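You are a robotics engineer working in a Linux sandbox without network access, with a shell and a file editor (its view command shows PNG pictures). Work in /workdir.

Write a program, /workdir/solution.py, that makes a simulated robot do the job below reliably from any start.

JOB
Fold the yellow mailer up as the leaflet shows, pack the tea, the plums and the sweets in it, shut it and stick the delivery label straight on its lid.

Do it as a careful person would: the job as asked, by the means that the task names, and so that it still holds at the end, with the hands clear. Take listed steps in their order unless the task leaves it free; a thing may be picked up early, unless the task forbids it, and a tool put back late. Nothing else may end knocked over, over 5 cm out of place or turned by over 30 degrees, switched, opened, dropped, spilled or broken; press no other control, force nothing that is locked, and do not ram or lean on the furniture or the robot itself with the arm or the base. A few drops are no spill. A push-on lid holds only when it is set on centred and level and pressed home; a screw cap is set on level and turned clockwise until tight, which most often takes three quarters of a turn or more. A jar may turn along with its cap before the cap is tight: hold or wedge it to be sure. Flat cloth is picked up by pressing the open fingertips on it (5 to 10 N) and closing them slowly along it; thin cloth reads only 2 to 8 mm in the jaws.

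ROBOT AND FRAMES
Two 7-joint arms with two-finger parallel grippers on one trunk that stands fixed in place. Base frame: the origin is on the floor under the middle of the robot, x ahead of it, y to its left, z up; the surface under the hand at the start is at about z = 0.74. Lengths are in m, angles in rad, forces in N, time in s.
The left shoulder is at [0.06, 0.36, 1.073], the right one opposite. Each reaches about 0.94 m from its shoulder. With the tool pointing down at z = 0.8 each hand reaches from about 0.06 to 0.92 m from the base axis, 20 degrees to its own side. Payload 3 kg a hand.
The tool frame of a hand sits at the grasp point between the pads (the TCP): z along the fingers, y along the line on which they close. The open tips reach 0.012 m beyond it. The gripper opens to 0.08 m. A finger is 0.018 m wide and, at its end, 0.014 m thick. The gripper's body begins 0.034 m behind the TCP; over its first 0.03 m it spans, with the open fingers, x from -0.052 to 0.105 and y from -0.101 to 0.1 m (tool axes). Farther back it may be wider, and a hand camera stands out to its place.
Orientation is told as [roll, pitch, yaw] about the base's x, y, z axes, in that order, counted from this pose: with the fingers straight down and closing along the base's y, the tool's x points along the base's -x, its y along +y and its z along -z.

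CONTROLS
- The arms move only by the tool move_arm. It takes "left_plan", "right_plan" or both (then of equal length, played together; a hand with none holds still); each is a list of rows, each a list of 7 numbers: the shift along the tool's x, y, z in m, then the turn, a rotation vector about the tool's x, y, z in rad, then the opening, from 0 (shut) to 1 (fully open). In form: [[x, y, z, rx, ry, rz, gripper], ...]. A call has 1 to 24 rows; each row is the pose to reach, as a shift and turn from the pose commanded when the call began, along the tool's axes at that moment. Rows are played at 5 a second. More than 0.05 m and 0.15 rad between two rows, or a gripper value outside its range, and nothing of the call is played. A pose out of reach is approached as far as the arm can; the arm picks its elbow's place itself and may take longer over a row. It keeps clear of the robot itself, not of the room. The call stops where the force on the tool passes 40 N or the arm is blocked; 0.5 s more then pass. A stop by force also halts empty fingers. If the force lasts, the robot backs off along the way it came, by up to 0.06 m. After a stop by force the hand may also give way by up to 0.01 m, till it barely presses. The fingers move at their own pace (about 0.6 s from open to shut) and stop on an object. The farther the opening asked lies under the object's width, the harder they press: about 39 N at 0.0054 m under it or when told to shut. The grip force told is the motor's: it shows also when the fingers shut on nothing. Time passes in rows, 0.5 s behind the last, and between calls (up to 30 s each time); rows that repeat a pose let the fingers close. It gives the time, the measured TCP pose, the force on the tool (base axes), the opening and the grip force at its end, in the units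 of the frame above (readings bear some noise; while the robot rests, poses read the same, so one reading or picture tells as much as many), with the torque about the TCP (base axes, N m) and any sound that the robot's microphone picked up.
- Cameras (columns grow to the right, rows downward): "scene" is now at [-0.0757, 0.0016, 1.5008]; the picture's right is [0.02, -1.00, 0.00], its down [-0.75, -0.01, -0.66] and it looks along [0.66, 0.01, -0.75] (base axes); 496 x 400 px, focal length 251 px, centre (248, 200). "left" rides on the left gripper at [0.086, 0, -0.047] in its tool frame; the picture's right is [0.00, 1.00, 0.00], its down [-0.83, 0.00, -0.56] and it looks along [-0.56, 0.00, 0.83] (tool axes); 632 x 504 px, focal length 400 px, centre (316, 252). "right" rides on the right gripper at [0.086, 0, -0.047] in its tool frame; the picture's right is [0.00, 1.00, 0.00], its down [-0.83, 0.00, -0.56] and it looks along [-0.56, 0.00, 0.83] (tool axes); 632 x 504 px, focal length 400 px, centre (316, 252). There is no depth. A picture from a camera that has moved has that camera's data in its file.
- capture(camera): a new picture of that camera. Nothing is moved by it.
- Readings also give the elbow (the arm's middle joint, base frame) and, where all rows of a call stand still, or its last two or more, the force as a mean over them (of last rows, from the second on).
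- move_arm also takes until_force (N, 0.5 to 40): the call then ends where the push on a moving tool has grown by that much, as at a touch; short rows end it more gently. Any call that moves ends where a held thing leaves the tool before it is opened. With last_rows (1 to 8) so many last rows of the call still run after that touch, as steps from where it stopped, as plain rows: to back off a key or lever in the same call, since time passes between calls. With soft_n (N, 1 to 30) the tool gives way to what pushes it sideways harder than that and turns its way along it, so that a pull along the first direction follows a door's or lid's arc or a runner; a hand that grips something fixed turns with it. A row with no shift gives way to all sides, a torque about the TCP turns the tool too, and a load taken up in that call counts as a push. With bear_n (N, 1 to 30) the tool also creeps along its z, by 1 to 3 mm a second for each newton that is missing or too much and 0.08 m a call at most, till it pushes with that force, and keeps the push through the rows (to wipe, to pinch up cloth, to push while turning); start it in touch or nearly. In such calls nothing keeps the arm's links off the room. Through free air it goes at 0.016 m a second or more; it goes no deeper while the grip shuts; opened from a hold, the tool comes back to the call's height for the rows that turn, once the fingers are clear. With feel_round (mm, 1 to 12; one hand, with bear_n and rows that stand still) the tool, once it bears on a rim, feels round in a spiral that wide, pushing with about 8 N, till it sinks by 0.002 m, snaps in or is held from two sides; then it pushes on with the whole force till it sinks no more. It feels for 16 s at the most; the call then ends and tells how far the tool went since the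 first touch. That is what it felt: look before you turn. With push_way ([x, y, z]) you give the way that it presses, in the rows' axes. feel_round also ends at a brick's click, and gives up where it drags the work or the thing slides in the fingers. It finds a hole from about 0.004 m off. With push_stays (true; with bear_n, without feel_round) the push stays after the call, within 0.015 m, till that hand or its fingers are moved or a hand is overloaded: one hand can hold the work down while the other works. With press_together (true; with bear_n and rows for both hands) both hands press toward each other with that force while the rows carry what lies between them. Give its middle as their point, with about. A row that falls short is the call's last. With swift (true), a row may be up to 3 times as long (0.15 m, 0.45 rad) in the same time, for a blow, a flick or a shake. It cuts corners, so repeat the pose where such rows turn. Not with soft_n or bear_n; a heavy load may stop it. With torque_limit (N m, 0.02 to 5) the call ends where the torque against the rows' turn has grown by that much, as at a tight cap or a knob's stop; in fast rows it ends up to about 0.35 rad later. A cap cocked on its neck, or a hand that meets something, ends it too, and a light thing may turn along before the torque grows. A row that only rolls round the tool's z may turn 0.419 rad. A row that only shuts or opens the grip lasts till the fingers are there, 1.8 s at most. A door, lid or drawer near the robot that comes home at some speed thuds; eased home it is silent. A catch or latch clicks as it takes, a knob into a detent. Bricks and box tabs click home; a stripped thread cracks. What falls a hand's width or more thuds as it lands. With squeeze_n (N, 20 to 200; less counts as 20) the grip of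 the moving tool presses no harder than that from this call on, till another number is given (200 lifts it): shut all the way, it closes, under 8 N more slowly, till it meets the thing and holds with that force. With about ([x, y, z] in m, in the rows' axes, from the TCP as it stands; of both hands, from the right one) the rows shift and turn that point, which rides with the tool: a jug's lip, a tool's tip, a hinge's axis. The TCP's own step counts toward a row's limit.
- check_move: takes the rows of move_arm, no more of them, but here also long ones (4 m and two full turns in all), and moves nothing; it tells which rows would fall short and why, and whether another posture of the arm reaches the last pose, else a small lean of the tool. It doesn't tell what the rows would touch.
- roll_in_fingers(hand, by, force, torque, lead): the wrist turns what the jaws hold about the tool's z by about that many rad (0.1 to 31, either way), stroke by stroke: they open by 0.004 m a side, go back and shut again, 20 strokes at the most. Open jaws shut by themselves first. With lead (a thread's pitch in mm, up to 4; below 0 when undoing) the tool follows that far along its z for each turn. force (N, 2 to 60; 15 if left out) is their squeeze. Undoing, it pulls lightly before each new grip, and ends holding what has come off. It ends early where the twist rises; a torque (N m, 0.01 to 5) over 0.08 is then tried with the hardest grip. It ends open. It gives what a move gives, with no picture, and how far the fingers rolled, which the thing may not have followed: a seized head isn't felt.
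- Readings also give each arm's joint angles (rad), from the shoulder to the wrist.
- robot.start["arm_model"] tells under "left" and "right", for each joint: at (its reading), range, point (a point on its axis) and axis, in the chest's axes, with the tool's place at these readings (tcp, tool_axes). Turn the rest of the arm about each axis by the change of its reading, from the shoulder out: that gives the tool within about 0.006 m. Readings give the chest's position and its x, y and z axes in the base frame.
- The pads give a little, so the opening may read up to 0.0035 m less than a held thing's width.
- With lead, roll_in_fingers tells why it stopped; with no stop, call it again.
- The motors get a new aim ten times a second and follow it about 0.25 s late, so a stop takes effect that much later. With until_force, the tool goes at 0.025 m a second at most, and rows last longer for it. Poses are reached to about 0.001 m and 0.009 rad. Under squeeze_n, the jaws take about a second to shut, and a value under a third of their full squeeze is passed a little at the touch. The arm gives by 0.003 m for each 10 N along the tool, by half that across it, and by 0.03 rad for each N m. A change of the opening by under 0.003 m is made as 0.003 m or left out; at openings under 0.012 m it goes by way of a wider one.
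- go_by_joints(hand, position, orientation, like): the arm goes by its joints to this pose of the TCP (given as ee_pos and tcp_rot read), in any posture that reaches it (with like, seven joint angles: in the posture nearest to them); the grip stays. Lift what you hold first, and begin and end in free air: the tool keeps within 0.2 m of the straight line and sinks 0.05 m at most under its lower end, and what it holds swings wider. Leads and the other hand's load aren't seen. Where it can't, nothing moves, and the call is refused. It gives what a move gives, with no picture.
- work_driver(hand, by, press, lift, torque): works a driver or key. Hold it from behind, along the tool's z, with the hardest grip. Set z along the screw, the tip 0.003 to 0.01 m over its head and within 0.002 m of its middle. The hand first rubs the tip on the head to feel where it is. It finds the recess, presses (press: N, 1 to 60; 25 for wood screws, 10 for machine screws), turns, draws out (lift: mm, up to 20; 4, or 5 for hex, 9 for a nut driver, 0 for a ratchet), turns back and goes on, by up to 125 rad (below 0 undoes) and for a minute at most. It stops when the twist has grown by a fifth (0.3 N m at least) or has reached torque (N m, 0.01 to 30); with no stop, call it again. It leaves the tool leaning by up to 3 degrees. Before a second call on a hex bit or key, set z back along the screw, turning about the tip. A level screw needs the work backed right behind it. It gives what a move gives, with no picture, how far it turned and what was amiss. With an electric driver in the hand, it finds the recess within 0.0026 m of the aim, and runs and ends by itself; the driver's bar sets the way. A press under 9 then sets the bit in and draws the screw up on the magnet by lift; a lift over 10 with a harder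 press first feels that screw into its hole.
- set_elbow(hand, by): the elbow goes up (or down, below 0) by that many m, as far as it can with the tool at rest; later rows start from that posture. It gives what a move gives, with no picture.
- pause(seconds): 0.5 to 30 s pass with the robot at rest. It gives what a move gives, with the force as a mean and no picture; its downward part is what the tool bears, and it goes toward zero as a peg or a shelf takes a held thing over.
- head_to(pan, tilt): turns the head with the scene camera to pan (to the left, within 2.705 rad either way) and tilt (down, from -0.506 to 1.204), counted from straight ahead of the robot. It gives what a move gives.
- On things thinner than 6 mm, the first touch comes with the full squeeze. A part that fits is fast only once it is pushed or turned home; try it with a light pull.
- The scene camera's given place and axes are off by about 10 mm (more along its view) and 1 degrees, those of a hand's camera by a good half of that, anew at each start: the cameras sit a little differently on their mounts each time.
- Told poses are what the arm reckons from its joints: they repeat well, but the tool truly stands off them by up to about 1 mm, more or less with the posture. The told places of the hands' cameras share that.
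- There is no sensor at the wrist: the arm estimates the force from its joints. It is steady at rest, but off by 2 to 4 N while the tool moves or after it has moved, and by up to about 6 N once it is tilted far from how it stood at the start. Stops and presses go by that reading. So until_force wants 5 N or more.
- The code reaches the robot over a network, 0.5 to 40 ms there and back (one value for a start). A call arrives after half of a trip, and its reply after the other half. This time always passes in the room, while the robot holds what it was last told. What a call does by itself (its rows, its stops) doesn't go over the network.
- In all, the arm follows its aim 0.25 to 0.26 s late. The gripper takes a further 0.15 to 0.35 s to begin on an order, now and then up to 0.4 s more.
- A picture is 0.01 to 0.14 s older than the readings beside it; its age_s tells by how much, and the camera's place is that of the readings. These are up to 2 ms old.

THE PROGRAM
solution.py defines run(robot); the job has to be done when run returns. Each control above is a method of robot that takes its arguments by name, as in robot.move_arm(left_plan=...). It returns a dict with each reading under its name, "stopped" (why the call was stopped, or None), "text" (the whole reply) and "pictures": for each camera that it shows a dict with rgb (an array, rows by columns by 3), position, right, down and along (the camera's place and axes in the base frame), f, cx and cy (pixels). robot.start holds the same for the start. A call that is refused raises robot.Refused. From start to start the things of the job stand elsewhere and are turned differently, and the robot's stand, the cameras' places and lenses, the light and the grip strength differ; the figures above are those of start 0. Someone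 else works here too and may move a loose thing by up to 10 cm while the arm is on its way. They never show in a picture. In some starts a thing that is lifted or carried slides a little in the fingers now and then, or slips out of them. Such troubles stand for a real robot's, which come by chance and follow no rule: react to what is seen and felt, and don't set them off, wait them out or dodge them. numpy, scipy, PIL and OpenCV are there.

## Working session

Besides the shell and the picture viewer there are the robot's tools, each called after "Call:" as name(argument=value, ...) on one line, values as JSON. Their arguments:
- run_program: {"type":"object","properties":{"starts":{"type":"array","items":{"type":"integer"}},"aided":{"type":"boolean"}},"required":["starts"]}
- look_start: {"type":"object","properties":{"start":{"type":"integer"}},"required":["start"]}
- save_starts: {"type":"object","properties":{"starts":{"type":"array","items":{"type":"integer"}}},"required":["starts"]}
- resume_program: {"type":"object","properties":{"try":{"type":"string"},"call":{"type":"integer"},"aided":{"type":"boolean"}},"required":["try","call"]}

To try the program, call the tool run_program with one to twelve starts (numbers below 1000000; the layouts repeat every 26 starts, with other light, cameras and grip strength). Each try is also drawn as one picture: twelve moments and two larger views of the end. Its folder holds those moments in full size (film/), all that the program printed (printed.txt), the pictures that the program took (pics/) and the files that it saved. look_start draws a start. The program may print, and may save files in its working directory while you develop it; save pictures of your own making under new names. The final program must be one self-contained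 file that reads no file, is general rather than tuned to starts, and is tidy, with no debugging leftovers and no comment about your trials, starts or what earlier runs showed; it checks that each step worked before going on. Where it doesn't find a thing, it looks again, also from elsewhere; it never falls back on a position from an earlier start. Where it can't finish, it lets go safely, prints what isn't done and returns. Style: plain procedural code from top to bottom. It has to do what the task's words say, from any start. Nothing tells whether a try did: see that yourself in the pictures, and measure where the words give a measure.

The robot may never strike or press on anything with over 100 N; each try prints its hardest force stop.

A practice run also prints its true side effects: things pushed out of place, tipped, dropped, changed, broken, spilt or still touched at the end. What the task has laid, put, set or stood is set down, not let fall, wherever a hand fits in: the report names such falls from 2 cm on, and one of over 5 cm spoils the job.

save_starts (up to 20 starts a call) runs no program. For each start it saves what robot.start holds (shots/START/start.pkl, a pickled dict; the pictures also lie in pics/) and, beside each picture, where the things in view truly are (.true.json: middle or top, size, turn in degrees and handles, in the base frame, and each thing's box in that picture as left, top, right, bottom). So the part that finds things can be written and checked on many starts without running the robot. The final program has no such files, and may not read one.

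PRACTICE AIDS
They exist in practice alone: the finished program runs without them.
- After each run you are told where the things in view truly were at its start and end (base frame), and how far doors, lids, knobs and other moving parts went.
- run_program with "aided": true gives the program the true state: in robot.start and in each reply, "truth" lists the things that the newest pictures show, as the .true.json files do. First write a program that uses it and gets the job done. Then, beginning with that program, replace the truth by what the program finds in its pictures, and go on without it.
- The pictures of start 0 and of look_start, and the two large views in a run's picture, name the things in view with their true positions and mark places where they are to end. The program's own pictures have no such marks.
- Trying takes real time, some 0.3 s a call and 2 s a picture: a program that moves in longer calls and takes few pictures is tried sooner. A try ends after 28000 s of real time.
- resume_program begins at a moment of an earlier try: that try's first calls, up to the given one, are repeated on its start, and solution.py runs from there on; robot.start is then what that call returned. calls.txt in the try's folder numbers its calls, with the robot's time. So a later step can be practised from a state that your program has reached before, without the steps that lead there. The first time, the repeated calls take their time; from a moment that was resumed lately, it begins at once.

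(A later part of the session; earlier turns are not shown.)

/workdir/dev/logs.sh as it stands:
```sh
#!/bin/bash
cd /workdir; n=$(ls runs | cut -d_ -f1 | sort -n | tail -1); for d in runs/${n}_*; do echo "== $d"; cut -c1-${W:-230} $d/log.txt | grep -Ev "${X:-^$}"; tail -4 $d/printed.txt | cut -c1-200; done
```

Call:
run_program(starts=[7,13,9], aided=true)

```text
start 7: the program ran to its end; ended at 63 s after 49 calls; force stops 0; side effects: order box front is still touched; picture: runs/044_start7/film.png
truly, at the start (base frame, m): yellow mailer middle [0.483, -0.07, 0.741], turned -92.0 degrees; tea middle [0.6, 0.191, 0.752], turned 150.0 degrees; yellow mailer inside top [0.487, -0.07, 0.743], turned -92.0 degrees; plums middle [0.604, 0.305, 0.751], turned 93.0 degrees; sweets middle [0.434, 0.243, 0.749], turned 127.0 degrees; delivery label middle [0.54, -0.504, 0.815], turned -68.0 degrees; yellow mailer right lid wing middle [0.654, -0.186, 0.741], turned to 0.0 degrees (shut 90.0, open 0.0); yellow mailer right back ear middle [0.565, -0.193, 0.741], turned to 0.0 degrees (shut 90.0, open 0.0); yellow mailer lid middle [0.657, -0.076, 0.741], turned to -0.0 degrees (shut 90.0, open 0.0); yellow mailer back wall middle [0.571, -0.073, 0.741], turned to -0.0 degrees (shut 90.0, open 0.0); yellow mailer right outer wall middle [0.478, -0.199, 0.741], turned to -0.0 degrees (shut 90.0, open 0.0); yellow mailer tuck flap middle [0.74, -0.08, 0.741], turned to -0.0 degrees (shut 90.0, open 0.0); yellow mailer right inner wall middle [0.475, -0.266, 0.741], turned to 0.0 degrees (shut 90.0, open 0.0); yellow mailer left inner wall middle [0.491, 0.126, 0.741], turned to 0.0 degrees (shut 90.0, open 0.0); yellow mailer left lid wing middle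 [0.662, 0.033, 0.741], turned to 0.0 degrees (shut 90.0, open 0.0); yellow mailer left wall top middle [0.489, 0.093, 0.741], turned to 0.0 degrees (shut 90.0, open 0.0)
truly, at the end (base frame, m): yellow mailer middle [0.483, -0.07, 0.742], turned -93.0 degrees; tea middle [0.6, 0.191, 0.752], turned 150.0 degrees; yellow mailer inside top [0.487, -0.07, 0.743], turned -93.0 degrees; plums middle [0.604, 0.305, 0.751], turned 93.0 degrees; sweets middle [0.434, 0.243, 0.749], turned 127.0 degrees; delivery label middle [0.54, -0.504, 0.815], turned -68.0 degrees; yellow mailer front wall middle [0.395, -0.066, 0.741], turned to -0.0 degrees (shut 90.0, open 0.0); yellow mailer left front ear middle [0.401, 0.054, 0.742], turned to 0.0 degrees (shut 90.0, open 0.0); yellow mailer left outer wall middle [0.488, 0.059, 0.742], turned to 0.0 degrees (shut 90.0, open 0.0); yellow mailer right lid wing middle [0.653, -0.187, 0.742], turned to 0.3 degrees (shut 90.0, open 0.0); yellow mailer left wall top middle [0.49, 0.093, 0.742], turned to -0.0 degrees (shut 90.0, open 0.0); yellow mailer right front ear middle [0.391, -0.186, 0.742], turned to 0.0 degrees (shut 90.0, open 0.0); yellow mailer right back ear middle [0.564, -0.194, 0.742], turned to 0.0 degrees (shut 90.0, open 0.0); yellow mailer left inner wall middle [0.491, 0.126, 0.742], turned to -0.0 degrees (shut 90.0, open 0.0); yellow mailer back wall middle [0.571, -0.074, 0.742], turned to -0.0 degrees (shut 90.0, open 0.0); yellow mailer right outer wall middle [0.477, -0.199, 0.742], turned to 0.0 degrees (shut 90.0, open 0.0)
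truly, parts that move: yellow mailer right lid wing turns from 90 (shut) to 0 (open) degrees: 0 at the start, 0 to 8 on the way, 0.3 at the end; yellow mailer right back ear turns from 90 (shut) to 0 (open) degrees: 0 at the start, 0 to 0 on the way, 0 at the end; yellow mailer lid turns from 90 (shut) to 0 (open) degrees: -0 at the start, -0 to 13.6 on the way, 0.2 at the end; yellow mailer back wall turns from 90 (shut) to 0 (open) degrees: -0 at the start, -0 to 13.4 on the way, -0 at the end; yellow mailer right outer wall turns from 90 (shut) to 0 (open) degrees: -0 at the start, -0 to -0 on the way, 0 at the end; yellow mailer tuck flap turns from 90 (shut) to 0 (open) degrees: -0 at the start, -0.5 to -0 on the way, -0.5 at the end; yellow mailer right inner wall turns from 90 (shut) to 0 (open) degrees: 0 at the start, 0 to 0 on the way, -0 at the end; yellow mailer left inner wall turns from 90 (shut) to 0 (open) degrees: 0 at the start, 0 to 0 on the way, -0 at the end

start 13: the program ran to its end; ended at 81 s after 57 calls; force stops 0; side effects: order box front is still touched; picture: runs/044_start13/film.png
truly, at the start (base frame, m): yellow mailer middle [0.51, 0.083, 0.741], turned -41.0 degrees; tea middle [0.64, 0.419, 0.752], turned 91.0 degrees; yellow mailer inside top [0.512, 0.086, 0.743], turned -41.0 degrees; plums middle [0.429, 0.463, 0.751], turned -69.0 degrees; sweets middle [0.723, 0.489, 0.749], turned -166.0 degrees; delivery label middle [0.455, -0.315, 0.815], turned -72.0 degrees; yellow mailer front wall middle [0.452, 0.017, 0.741], turned to 0.0 degrees (shut 90.0, open 0.0); yellow mailer right front ear middle [0.543, -0.062, 0.741], turned to -0.0 degrees (shut 90.0, open 0.0); yellow mailer right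 outer wall middle [0.607, -0.002, 0.741], turned to -0.0 degrees (shut 90.0, open 0.0); yellow mailer right wall top middle [0.632, -0.025, 0.741], turned to 0.0 degrees (shut 90.0, open 0.0); yellow mailer back wall middle [0.568, 0.149, 0.741], turned to -0.0 degrees (shut 90.0, open 0.0); yellow mailer right back ear middle [0.657, 0.068, 0.741], turned to 0.0 degrees (shut 90.0, open 0.0); yellow mailer right inner wall middle [0.657, -0.047, 0.741], turned to 0.0 degrees (shut 90.0, open 0.0); yellow mailer left front ear middle [0.362, 0.097, 0.741], turned to -0.0 degrees (shut 90.0, open 0.0); yellow mailer left outer wall middle [0.413, 0.168, 0.741], turned to -0.0 degrees (shut 90.0, open 0.0); yellow mailer left back ear middle [0.477, 0.228, 0.741], turned to 0.0 degrees (shut 90.0, open 0.0)
truly, at the end (base frame, m): yellow mailer middle [0.515, 0.09, 0.742], turned -89.0 degrees; tea middle [0.64, 0.419, 0.752], turned 91.0 degrees; yellow mailer inside top [0.519, 0.09, 0.743], turned -89.0 degrees; plums middle [0.429, 0.463, 0.751], turned -69.0 degrees; sweets middle [0.723, 0.489, 0.749], turned -166.0 degrees; delivery label middle [0.455, -0.315, 0.815], turned -72.0 degrees; yellow mailer front wall middle [0.428, 0.088, 0.741], turned to -0.0 degrees (shut 90.0, open 0.0); yellow mailer left front ear middle [0.426, 0.208, 0.742], turned to 0.0 degrees (shut 90.0, open 0.0); yellow mailer left outer wall middle [0.513, 0.219, 0.742], turned to 0.0 degrees (shut 90.0, open 0.0); yellow mailer right lid wing middle [0.692, -0.017, 0.742], turned to 0.6 degrees (shut 90.0, open 0.0); yellow mailer left wall top middle [0.512, 0.252, 0.742], turned to -0.0 degrees (shut 90.0, open 0.0); yellow mailer right front ear middle [0.431, -0.032, 0.742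], turned to 0.0 degrees (shut 90.0, open 0.0); yellow mailer right back ear middle [0.604, -0.029, 0.742], turned to 0.0 degrees (shut 90.0, open 0.0); yellow mailer left inner wall middle [0.512, 0.286, 0.742], turned to -0.0 degrees (shut 90.0, open 0.0); yellow mailer back wall middle [0.604, 0.091, 0.742], turned to -0.0 degrees (shut 90.0, open 0.0); yellow mailer right outer wall middle [0.518, -0.039, 0.742], turned to -0.0 degrees (shut 90.0, open 0.0)
truly, parts that move: yellow mailer front wall turns from 90 (shut) to 0 (open) degrees: 0 at the start, 0 to 0 on the way, -0 at the end; yellow mailer right front ear turns from 90 (shut) to 0 (open) degrees: -0 at the start, -0 to -0 on the way, 0 at the end; yellow mailer right outer wall turns from 90 (shut) to 0 (open) degrees: -0 at the start, -0 to -0 on the way, -0 at the end; yellow mailer right wall top turns from 90 (shut) to 0 (open) degrees: 0 at the start, 0 to 0 on the way, 0 at the end; yellow mailer back wall turns from 90 (shut) to 0 (open) degrees: -0 at the start, -0 to 11 on the way, -0 at the end; yellow mailer right back ear turns from 90 (shut) to 0 (open) degrees: 0 at the start, 0 to 0 on the way, 0 at the end; yellow mailer right inner wall turns from 90 (shut) to 0 (open) degrees: 0 at the start, 0 to 0 on the way, 0 at the end; yellow mailer left front ear turns from 90 (shut) to 0 (open) degrees: -0 at the start, -0 to -0 on the way, 0 at the end

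start 9: the program ran to its end; ended at 77 s after 57 calls; force stops 0; side effects: order box front is still touched; picture: runs/044_start9/film.png
truly, at the start (base frame, m): yellow mailer middle [0.377, 0.015, 0.741], turned -92.0 degrees; tea middle [0.65, 0.205, 0.752], turned 146.0 degrees; yellow mailer inside top [0.381, 0.014, 0.743], turned -92.0 degrees; plums middle [0.494, 0.244, 0.751], turned 18.0 degrees; sweets middle [0.529, 0.383, 0.749], turned -38.0 degrees; delivery label middle [0.579, -0.371, 0.815], turned -106.0 degrees; yellow mailer right lid wing middle [0.548, -0.101, 0.741], turned to 0.0 degrees (shut 90.0, open 0.0); label feeder middle [0.621, -0.383, 0.777], turned -106.0 degrees; yellow mailer right back ear middle [0.459, -0.109, 0.741], turned to 0.0 degrees (shut 90.0, open 0.0); yellow mailer left inner wall middle [0.384, 0.211, 0.741], turned to 0.0 degrees (shut 90.0, open 0.0); yellow mailer tuck flap middle [0.634, 0.005, 0.741], turned to -0.0 degrees (shut 90.0, open 0.0); yellow mailer left wall top middle [0.383, 0.177, 0.741], turned to 0.0 degrees (shut 90.0, open 0.0); yellow mailer lid middle [0.551, 0.008, 0.741], turned to -0.0 degrees (shut 90.0, open 0.0); yellow mailer left back ear middle [0.468, 0.132, 0.741], turned to 0.0 degrees (shut 90.0, open 0.0); yellow mailer left outer wall middle [0.382, 0.143, 0.741], turned to -0.0 degrees (shut 90.0, open 0.0); yellow mailer right inner wall middle [0.37, -0.181, 0.741], turned to 0.0 degrees (shut 90.0, open 0.0)
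truly, at the end (base frame, m): yellow mailer middle [0.458, 0.014, 0.742], turned -90.0 degrees; tea middle [0.65, 0.205, 0.752], turned 146.0 degrees; yellow mailer inside top [0.462, 0.014, 0.743], turned -90.0 degrees; plums middle [0.526, 0.254, 0.751], turned 25.0 degrees; sweets middle [0.529, 0.383, 0.749], turned -38.0 degrees; delivery label middle [0.579, -0.371, 0.815], turned -106.0 degrees; yellow mailer front wall middle [0.37, 0.015, 0.741], turned to -0.0 degrees (shut 90.0, open 0.0); yellow mailer left front ear middle [0.372, 0.135, 0.742], turned to 0.0 degrees (shut 90.0, open 0.0); yellow mailer right lid wing middle [0.632, -0.097, 0.742], turned to 0.1 degrees (shut 90.0, open 0.0); yellow mailer left outer wall middle [0.459, 0.143, 0.742], turned to 0.0 degrees (shut 90.0, open 0.0); yellow mailer left wall top middle [0.459, 0.177, 0.742], turned to 0.3 degrees (shut 90.0, open 0.0); yellow mailer right back ear middle [0.544, -0.107, 0.742], turned to 0.0 degrees (shut 90.0, open 0.0); yellow mailer right front ear middle [0.37, -0.106, 0.742], turned to 0.0 degrees (shut 90.0, open 0.0); yellow mailer left inner wall middle [0.46, 0.21, 0.742], turned to 0.3 degrees (shut 90.0, open 0.0); yellow mailer back wall middle [0.546, 0.013, 0.742], turned to -0.0 degrees (shut 90.0, open 0.0); yellow mailer right outer wall middle [0.457, -0.115, 0.742], turned to 0.0 degrees (shut 90.0, open 0.0)
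truly, parts that move: yellow mailer right lid wing turns from 90 (shut) to 0 (open) degrees: 0 at the start, 0 to 7.3 on the way, 0.1 at the end; yellow mailer right back ear turns from 90 (shut) to 0 (open) degrees: 0 at the start, 0 to 0 on the way, 0 at the end; yellow mailer left inner wall turns from 90 (shut) to 0 (open) degrees: 0 at the start, 0 to 0.3 on the way, 0.3 at the end; yellow mailer tuck flap turns from 90 (shut) to 0 (open) degrees: -0 at the start, -0 to 0.3 on the way, 0.3 at the end; yellow mailer left wall top turns from 90 (shut) to 0 (open) degrees: 0 at the start, 0 to 0.4 on the way, 0.3 at the end; yellow mailer lid turns from 90 (shut) to 0 (open) degrees: -0 at the start, -1.3 to 13.6 on the way, 0.2 at the end; yellow mailer left back ear turns from 90 (shut) to 0 (open) degrees: 0 at the start, 0 to 0 on the way, 0 at the end; yellow mailer left outer wall turns from 90 (shut) to 0 (open) degrees: -0 at the start, -0 to -0 on the way, 0 at the end
```

```bash
cd /workdir && dev/logs.sh
```

```text
== runs/044_start13
t21 c10 dragged to [ 0.51    0.083  -1.5708]: M[0.515, 0.09, 0.742]y-89t0 | lF[1, 2, 0]w0 rF[0, 2, 0]w0 
   prise 0.0013 gap -0.0028 [0.1159 0.2134 0.0019] [ 2.0835  4.7644 -1.1   ]
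t42 c23 prised 6 [ 1.  4. -1.]: M[0.515, 0.09, 0.741]y-89t0 Rwin=2 lid=3 back=4 | lF[-2, -7, 22]w40 rF[1, 5, -1]w80 
t43 c25 prised 12 [2. 2. 2.]: M[0.515, 0.09, 0.741]y-89t0 Rwin=5 lid=6 back=7 | lF[-2, -7, 22]w40 rF[2, 4, 1]w80 
t45 c27 prised 18 [ 3. -0.  1.]: M[0.515, 0.09, 0.741]y-89t0 Rwin=6 lid=9 back=11 | lF[-2, -7, 22]w40 rF[4, 2, 1]w80 
t46 c29 prised 24 [-1. -2.  2.]: M[0.515, 0.09, 0.741]y-89t0 | lF[-2, -7, 22]w40 rF[0, 0, 2]w80 
t47 c31 prised 29 [-1. -3.  1.]: M[0.515, 0.09, 0.741]y-89t0 | lF[-2, -6, 21]w40 rF[-1, -1, 1]w80 
t52 c34 back prised: M[0.515, 0.09, 0.741]y-89t0 | lF[-3, -7, 22]w40 rF[-1, 0, 1]w80 
back -0.0 0.2
t59 c42 back strained: M[0.515, 0.09, 0.741]y-89t0 | lF[-2, -7, 21]w40 rF[0, 0, 2]w80 
t62 c44 back over: M[0.515, 0.09, 0.741]y-89t0 | lF[-3, -6, 20]w40 rF[0, 1, 3]w80 
t71 c48 back raised: M[0.515, 0.09, 0.742]y-89t0 | lF[-1, 0, 0]w40 rF[0, -1, 1]w80 
t80 c54 front held: M[0.515, 0.09, 0.742]y-89t0 | lF[-4, -5, 22]w70 rF[0, 0, 1]w80 
FAILED back low
t80 c57 fail: M[0.515, 0.09, 0.742]y-89t0 | lF[-4, -5, 22]w70 rF[0, 0, 1]w80 
== runs/044_start7
   prise 0.0011 gap -0.0028 [0.1164 0.2129 0.001 ] [ 0.223   2.2091 -1.5   ]
   prise 0.0011 gap -0.0047 [0.1169 0.2121 0.0013] [ 0.9109  5.4351 -2.2   ]
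t26 c15 prised 6 [ 3.  7. -2.]: M[0.483, -0.07, 0.741]y-92t0 Rwin=2 lid=3 back=4 | lF[-4, -5, 23]w40 rF[4, 9, -3]w80 
t27 c17 prised 12 [ 4.  8. -2.]: M[0.483, -0.07, 0.741]y-93t0 Rwin=5 lid=7 back=7 | lF[-4, -5, 23]w40 rF[4, 10, -2]w80 
t29 c19 prised 18 [ 4.  7. -2.]: M[0.483, -0.07, 0.741]y-93t0 Rwin=6 lid=10 back=10 | lF[-4, -6, 23]w40 rF[4, 8, -2]w80 
t30 c21 prised 24 [ 6.  7. -1.]: M[0.483, -0.07, 0.741]y-93t0 Rwin=8 lid=14 back=13 | lF[-4, -6, 23]w40 rF[6, 9, -1]w80 
t31 c23 prised 29 [-0.  1. -2.]: M[0.483, -0.07, 0.741]y-93t0 | lF[-4, -5, 23]w40 rF[0, 3, -2]w80 
t36 c26 back prised: M[0.483, -0.07, 0.741]y-93t0 | lF[-4, -6, 23]w40 rF[-2, -1, -2]w80 
back -0.0 0.2
t42 c34 back strained: M[0.483, -0.07, 0.741]y-93t0 | lF[-3, -5, 23]w40 rF[-2, 2, -1]w80 
t45 c36 back over: M[0.483, -0.07, 0.741]y-93t0 | lF[-3, -5, 22]w40 rF[-3, 3, 0]w80 
t54 c40 back raised: M[0.483, -0.07, 0.742]y-93t0 | lF[-2, 0, -1]w40 rF[-1, 0, 0]w80 
t63 c46 front held: M[0.483, -0.07, 0.742]y-93t0 | lF[-6, -4, 21]w71 rF[-1, 2, 0]w80 
FAILED back low
t63 c49 fail: M[0.483, -0.07, 0.742]y-93t0 | lF[-6, -4, 21]w71 rF[-1, 2, 0]w80 
== runs/044_start9
t19 c10 dragged to [ 0.45    0.015  -1.5708]: M[0.458, 0.014, 0.742]y-90t0 | lF[0, 1, -1]w0 rF[2, 2, 1]w0 
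   prise 0.0018 gap -0.0028 [0.1165 0.2132 0.0026] [ 1.   6.3 -1.9]
t39 c23 prised 6 [ 3.  9. -0.]: M[0.458, 0.014, 0.741]y-90t0 Rwin=2 lid=3 back=4 | lF[-3, -3, 22]w41 rF[3, 10, 0]w80 
t40 c25 prised 12 [ 6. 10. -0.]: M[0.458, 0.014, 0.741]y-90t0 Rwin=5 lid=7 back=7 | lF[-3, -4, 22]w41 rF[6, 11, 1]w80 
t42 c27 prised 18 [ 5.  9. -1.]: M[0.458, 0.014, 0.741]y-90t0 Rwin=6 lid=10 back=10 | lF[-3, -4, 22]w41 rF[6, 9, 0]w80 
t43 c29 prised 24 [ 3.  8. -2.]: M[0.458, 0.014, 0.741]y-90t0 Rwin=7 lid=14 back=14 | lF[-3, -4, 22]w41 rF[4, 9, -2]w80 
t44 c31 prised 29 [-0. -2. -2.]: M[0.458, 0.014, 0.741]y-90t0 | lF[-3, -4, 22]w41 rF[0, -1, -1]w80 
t49 c34 back prised: M[0.458, 0.014, 0.741]y-90t0 | lF[-3, -4, 22]w41 rF[2, 4, -1]w80 
back 0.9 -1.3
t55 c42 back strained: M[0.458, 0.014, 0.741]y-90t0 | lF[-3, -3, 22]w41 rF[1, 1, 0]w80 
t58 c44 back over: M[0.458, 0.014, 0.741]y-90t0 | lF[-3, -3, 22]w41 rF[3, 3, -4]w80 
t67 c48 back raised: M[0.458, 0.014, 0.742]y-90t0 | lF[-2, -1, -1]w40 rF[0, 2, -2]w80 
t76 c54 front held: M[0.458, 0.014, 0.742]y-90t0 | lF[0, -2, 22]w71 rF[1, 3, -2]w80 
FAILED back low
t76 c57 fail: M[0.458, 0.014, 0.742]y-90t0 | lF[0, -2, 22]w71 rF[1, 3, -2]w80 
```

```bash
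cd /workdir && ls && ls dev dev/src && cat dev/src/a_core.py
```

```text
dev
m1.png
m2.png
pics
runs
shots
solution.py
start0
summ.py
dev:
arm.py
build.sh
clear.py
lib0.py
lib1.py
logs.sh
mont.py
r1.py
r2.py
rect.py
res.sh
src

dev/src:
a_core.py
b_model.py
c_fold.py
z_dev.py
"""Folds the yellow mailer, packs the three cartons in it, shuts it and labels it."""
import re

import cv2
import numpy as np
from scipy.optimize import least_squares
from scipy.spatial.transform import Rotation

DEG = np.pi / 180
TABLE = 0.74            # nominal height of the table top
TIP = 0.012             # the finger tips lie this far beyond the TCP
FULL = 0.08             # widest opening
GIVE = 0.0004           # the arm gives this far for each newton
UP = np.array([0.0, 0.0, 1.0])
TOOL_DOWN = np.diag([-1.0, 1.0, -1.0])
HAND = {1: 'right', -1: 'left'}     # a side is +1 (right) or -1 (left)

world = {}              # the robot, its last reading, the hands' aims and what is known of the scene


class Failed(Exception):
    """A step did not work."""


# ---------------------------------------------------------------- geometry

def vec(*values):
    return np.array(values, float)


def unit(v):
    return np.asarray(v, float) / np.linalg.norm(v)


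def turned(rotvec):
    return Rotation.from_rotvec(rotvec).as_matrix()


def turn_of(matrix):
    return Rotation.from_matrix(matrix).as_rotvec()


def about_z(angle):
    return turned([0, 0, angle])


def way(degrees):
    return vec(np.cos(degrees * DEG), np.sin(degrees * DEG))


def wrap(angle, period=2 * np.pi):
    return (angle + period / 2) % period - period / 2


def tool_axes(camera, lean=(0, 0)):
    """Axes of a hand that points down with its camera toward the bearing `camera`,
    its wrist then leant by `lean` degrees toward x and y."""
    x = vec(*way(camera), 0)
    upright = np.array([x, np.cross(-UP, x), -UP]).T
    return turned(vec(-lean[1], lean[0], 0) * DEG) @ upright


def in_base(point):
    """Base coordinates of a point of the mailer's frame."""
    x, y, yaw = world['mailer']
    return vec(x, y, world['table']) + about_z(yaw) @ np.asarray(point, float)


def in_mailer(point):
    x, y, yaw = world['mailer']
    return about_z(-yaw) @ (np.asarray(point, float) - vec(x, y, world['table']))


def pose_at(side, point, axes, width, spot=(0, 0, TIP)):
    """The pose that puts `spot` of the tool on `point` of the mailer's frame.
    All is given as for the right hand and is mirrored for the left."""
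    mirror = vec(side, 1, 1)
    position = (np.asarray(point, float) - axes @ np.asarray(spot, float)) * mirror
    axes = axes * mirror[:, None] * vec(1, side, 1)
    return in_base(position), about_z(world['mailer'][2]) @ axes, width


def spot_now(side, spot=(0, 0, TIP)):
    """Where `spot` of the tool stands in the mailer's frame, mirrored as in pose_at."""
    position, axes, _ = measured(side)
    return in_mailer(position + axes @ (vec(*spot) * vec(1, side, 1))) * vec(side, 1, 1)


def shifted(pose, shift=(0, 0, 0), width=None):
    return pose[0] + np.asarray(shift, float), pose[1], pose[2] if width is None else width


# ---------------------------------------------------------------- motion

def reading(side, name):
    return world['reading'][HAND[side] + '_' + name]


def measured(side):
    axes = Rotation.from_euler('xyz', reading(side, 'tcp_rot')).as_matrix() @ TOOL_DOWN
    return np.array(reading(side, 'ee_pos')), axes, reading(side, 'opening')


def force_on(side):
    """The force on the tool in the mailer's frame, mirrored as in pose_at."""
    return about_z(-world['mailer'][2]) @ reading(side, 'force') * vec(side, 1, 1)


def aim(side):
    return world['aim'][side]


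def resync(side):
    """Takes the measured pose as the commanded one; true in free air and after a stop."""
    world['aim'][side] = measured(side)[:2] + (aim(side)[2],)


def split(start, path, step, turn, ease):
    """Cuts a path of poses into rows; with `ease` the last rows grow shorter."""
    rows = []
    for index, end in enumerate(path):
        shift, rotvec = end[0] - start[0], turn_of(end[1] @ start[1].T)
        count = max(np.linalg.norm(shift) / step, np.linalg.norm(rotvec) / turn)
        parts = list(np.arange(1, max(1, np.ceil(count - 1e-6)) + 1))
        if ease and index == len(path) - 1 and np.linalg.norm(shift) / len(parts) > 0.012:
            parts[-1:] = [parts[-1] - 0.45, parts[-1] - 0.13, parts[-1]]
        for part in np.array(parts) / parts[-1]:
            rows.append((start[0] + shift * part, turned(rotvec * part) @ start[1], end[2]))
        start = end
    return rows


def plan_rows(start, rows):
    return [[float(v) for v in (*(start[1].T @ (position - start[0])), *turn_of(start[1].T @ axes),
                                np.clip(width / FULL, 0, 1))] for position, axes, width in rows]


def note_reply(reply):
    world['reading'] = reply
    world['heard'] += str(reply.get('heard') or '')


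def move_both(paths, step=0.045, turn=0.14, ease=True, **options):
    """Moves the hands along their paths. Returns why they stopped, or None."""
    rows = {side: split(aim(side), path, step, turn, ease) for side, path in paths.items()}
    count = max(len(r) for r in rows.values())
    rows = {side: r + r[-1:] * (count - len(r)) for side, r in rows.items()}
    done = 0
    while done < count:
        batch = {side: r[done:done + 24] for side, r in rows.items()}
        plans = {HAND[side] + '_plan': plan_rows(aim(side), r) for side, r in batch.items()}
        note_reply(world['robot'].move_arm(**plans, **options))
        stop = world['reading']['stopped']
        for side, r in batch.items():
            world['aim'][side] = r[-1]
        if stop:
            for side in paths:
                resync(side)
            row = re.search(r'row (\d+)', stop)
            if 'left the tool' not in stop or not row:
                return stop
            done += int(row.group(1))
            rest = {side: r[min(done, count - 1):] for side, r in rows.items()}
            return move_both(rest, step * 1.2, turn, False, **options)
        for side in paths:
            if np.linalg.norm(measured(side)[0] - aim(side)[0]) > 0.025:
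                resync(side)
                return 'the %s hand fell short' % HAND[side]
        done += 24
    return None


def move(side, *path, **options):
    """Moves one hand along a path on which nothing should stop it."""
    stop = move_both({side: path}, **options)
    if stop:
        raise Failed(stop)


def feel(side, pose, force=6, step=0.0008):
    """Creeps toward a pose and tells whether the hand met something."""
    return move_both({side: [pose]}, step=step, ease=False, until_force=force) is not None


def set_width(side, width, **options):
    move(side, shifted(aim(side), width=width), **options)


def wait(seconds):
    note_reply(world['robot'].pause(seconds=seconds))


def bear_down(side, force, rows=8):
    """Presses straight down and keeps the push while the other hand works."""
    push = [float(v) for v in aim(side)[1].T @ -UP]
    stop = move_both({side: [aim(side)] * rows}, bear_n=force, push_way=push, push_stays=True)
    resync(side)
    if stop:
        raise Failed(stop)


def lift_off(side, height=0.03):
    """Takes a pressing hand up into free air."""
    resync(side)
    move_both({side: [shifted(aim(side), UP * 0.012), shifted(aim(side), UP * height)]}, step=0.012)
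    resync(side)
```

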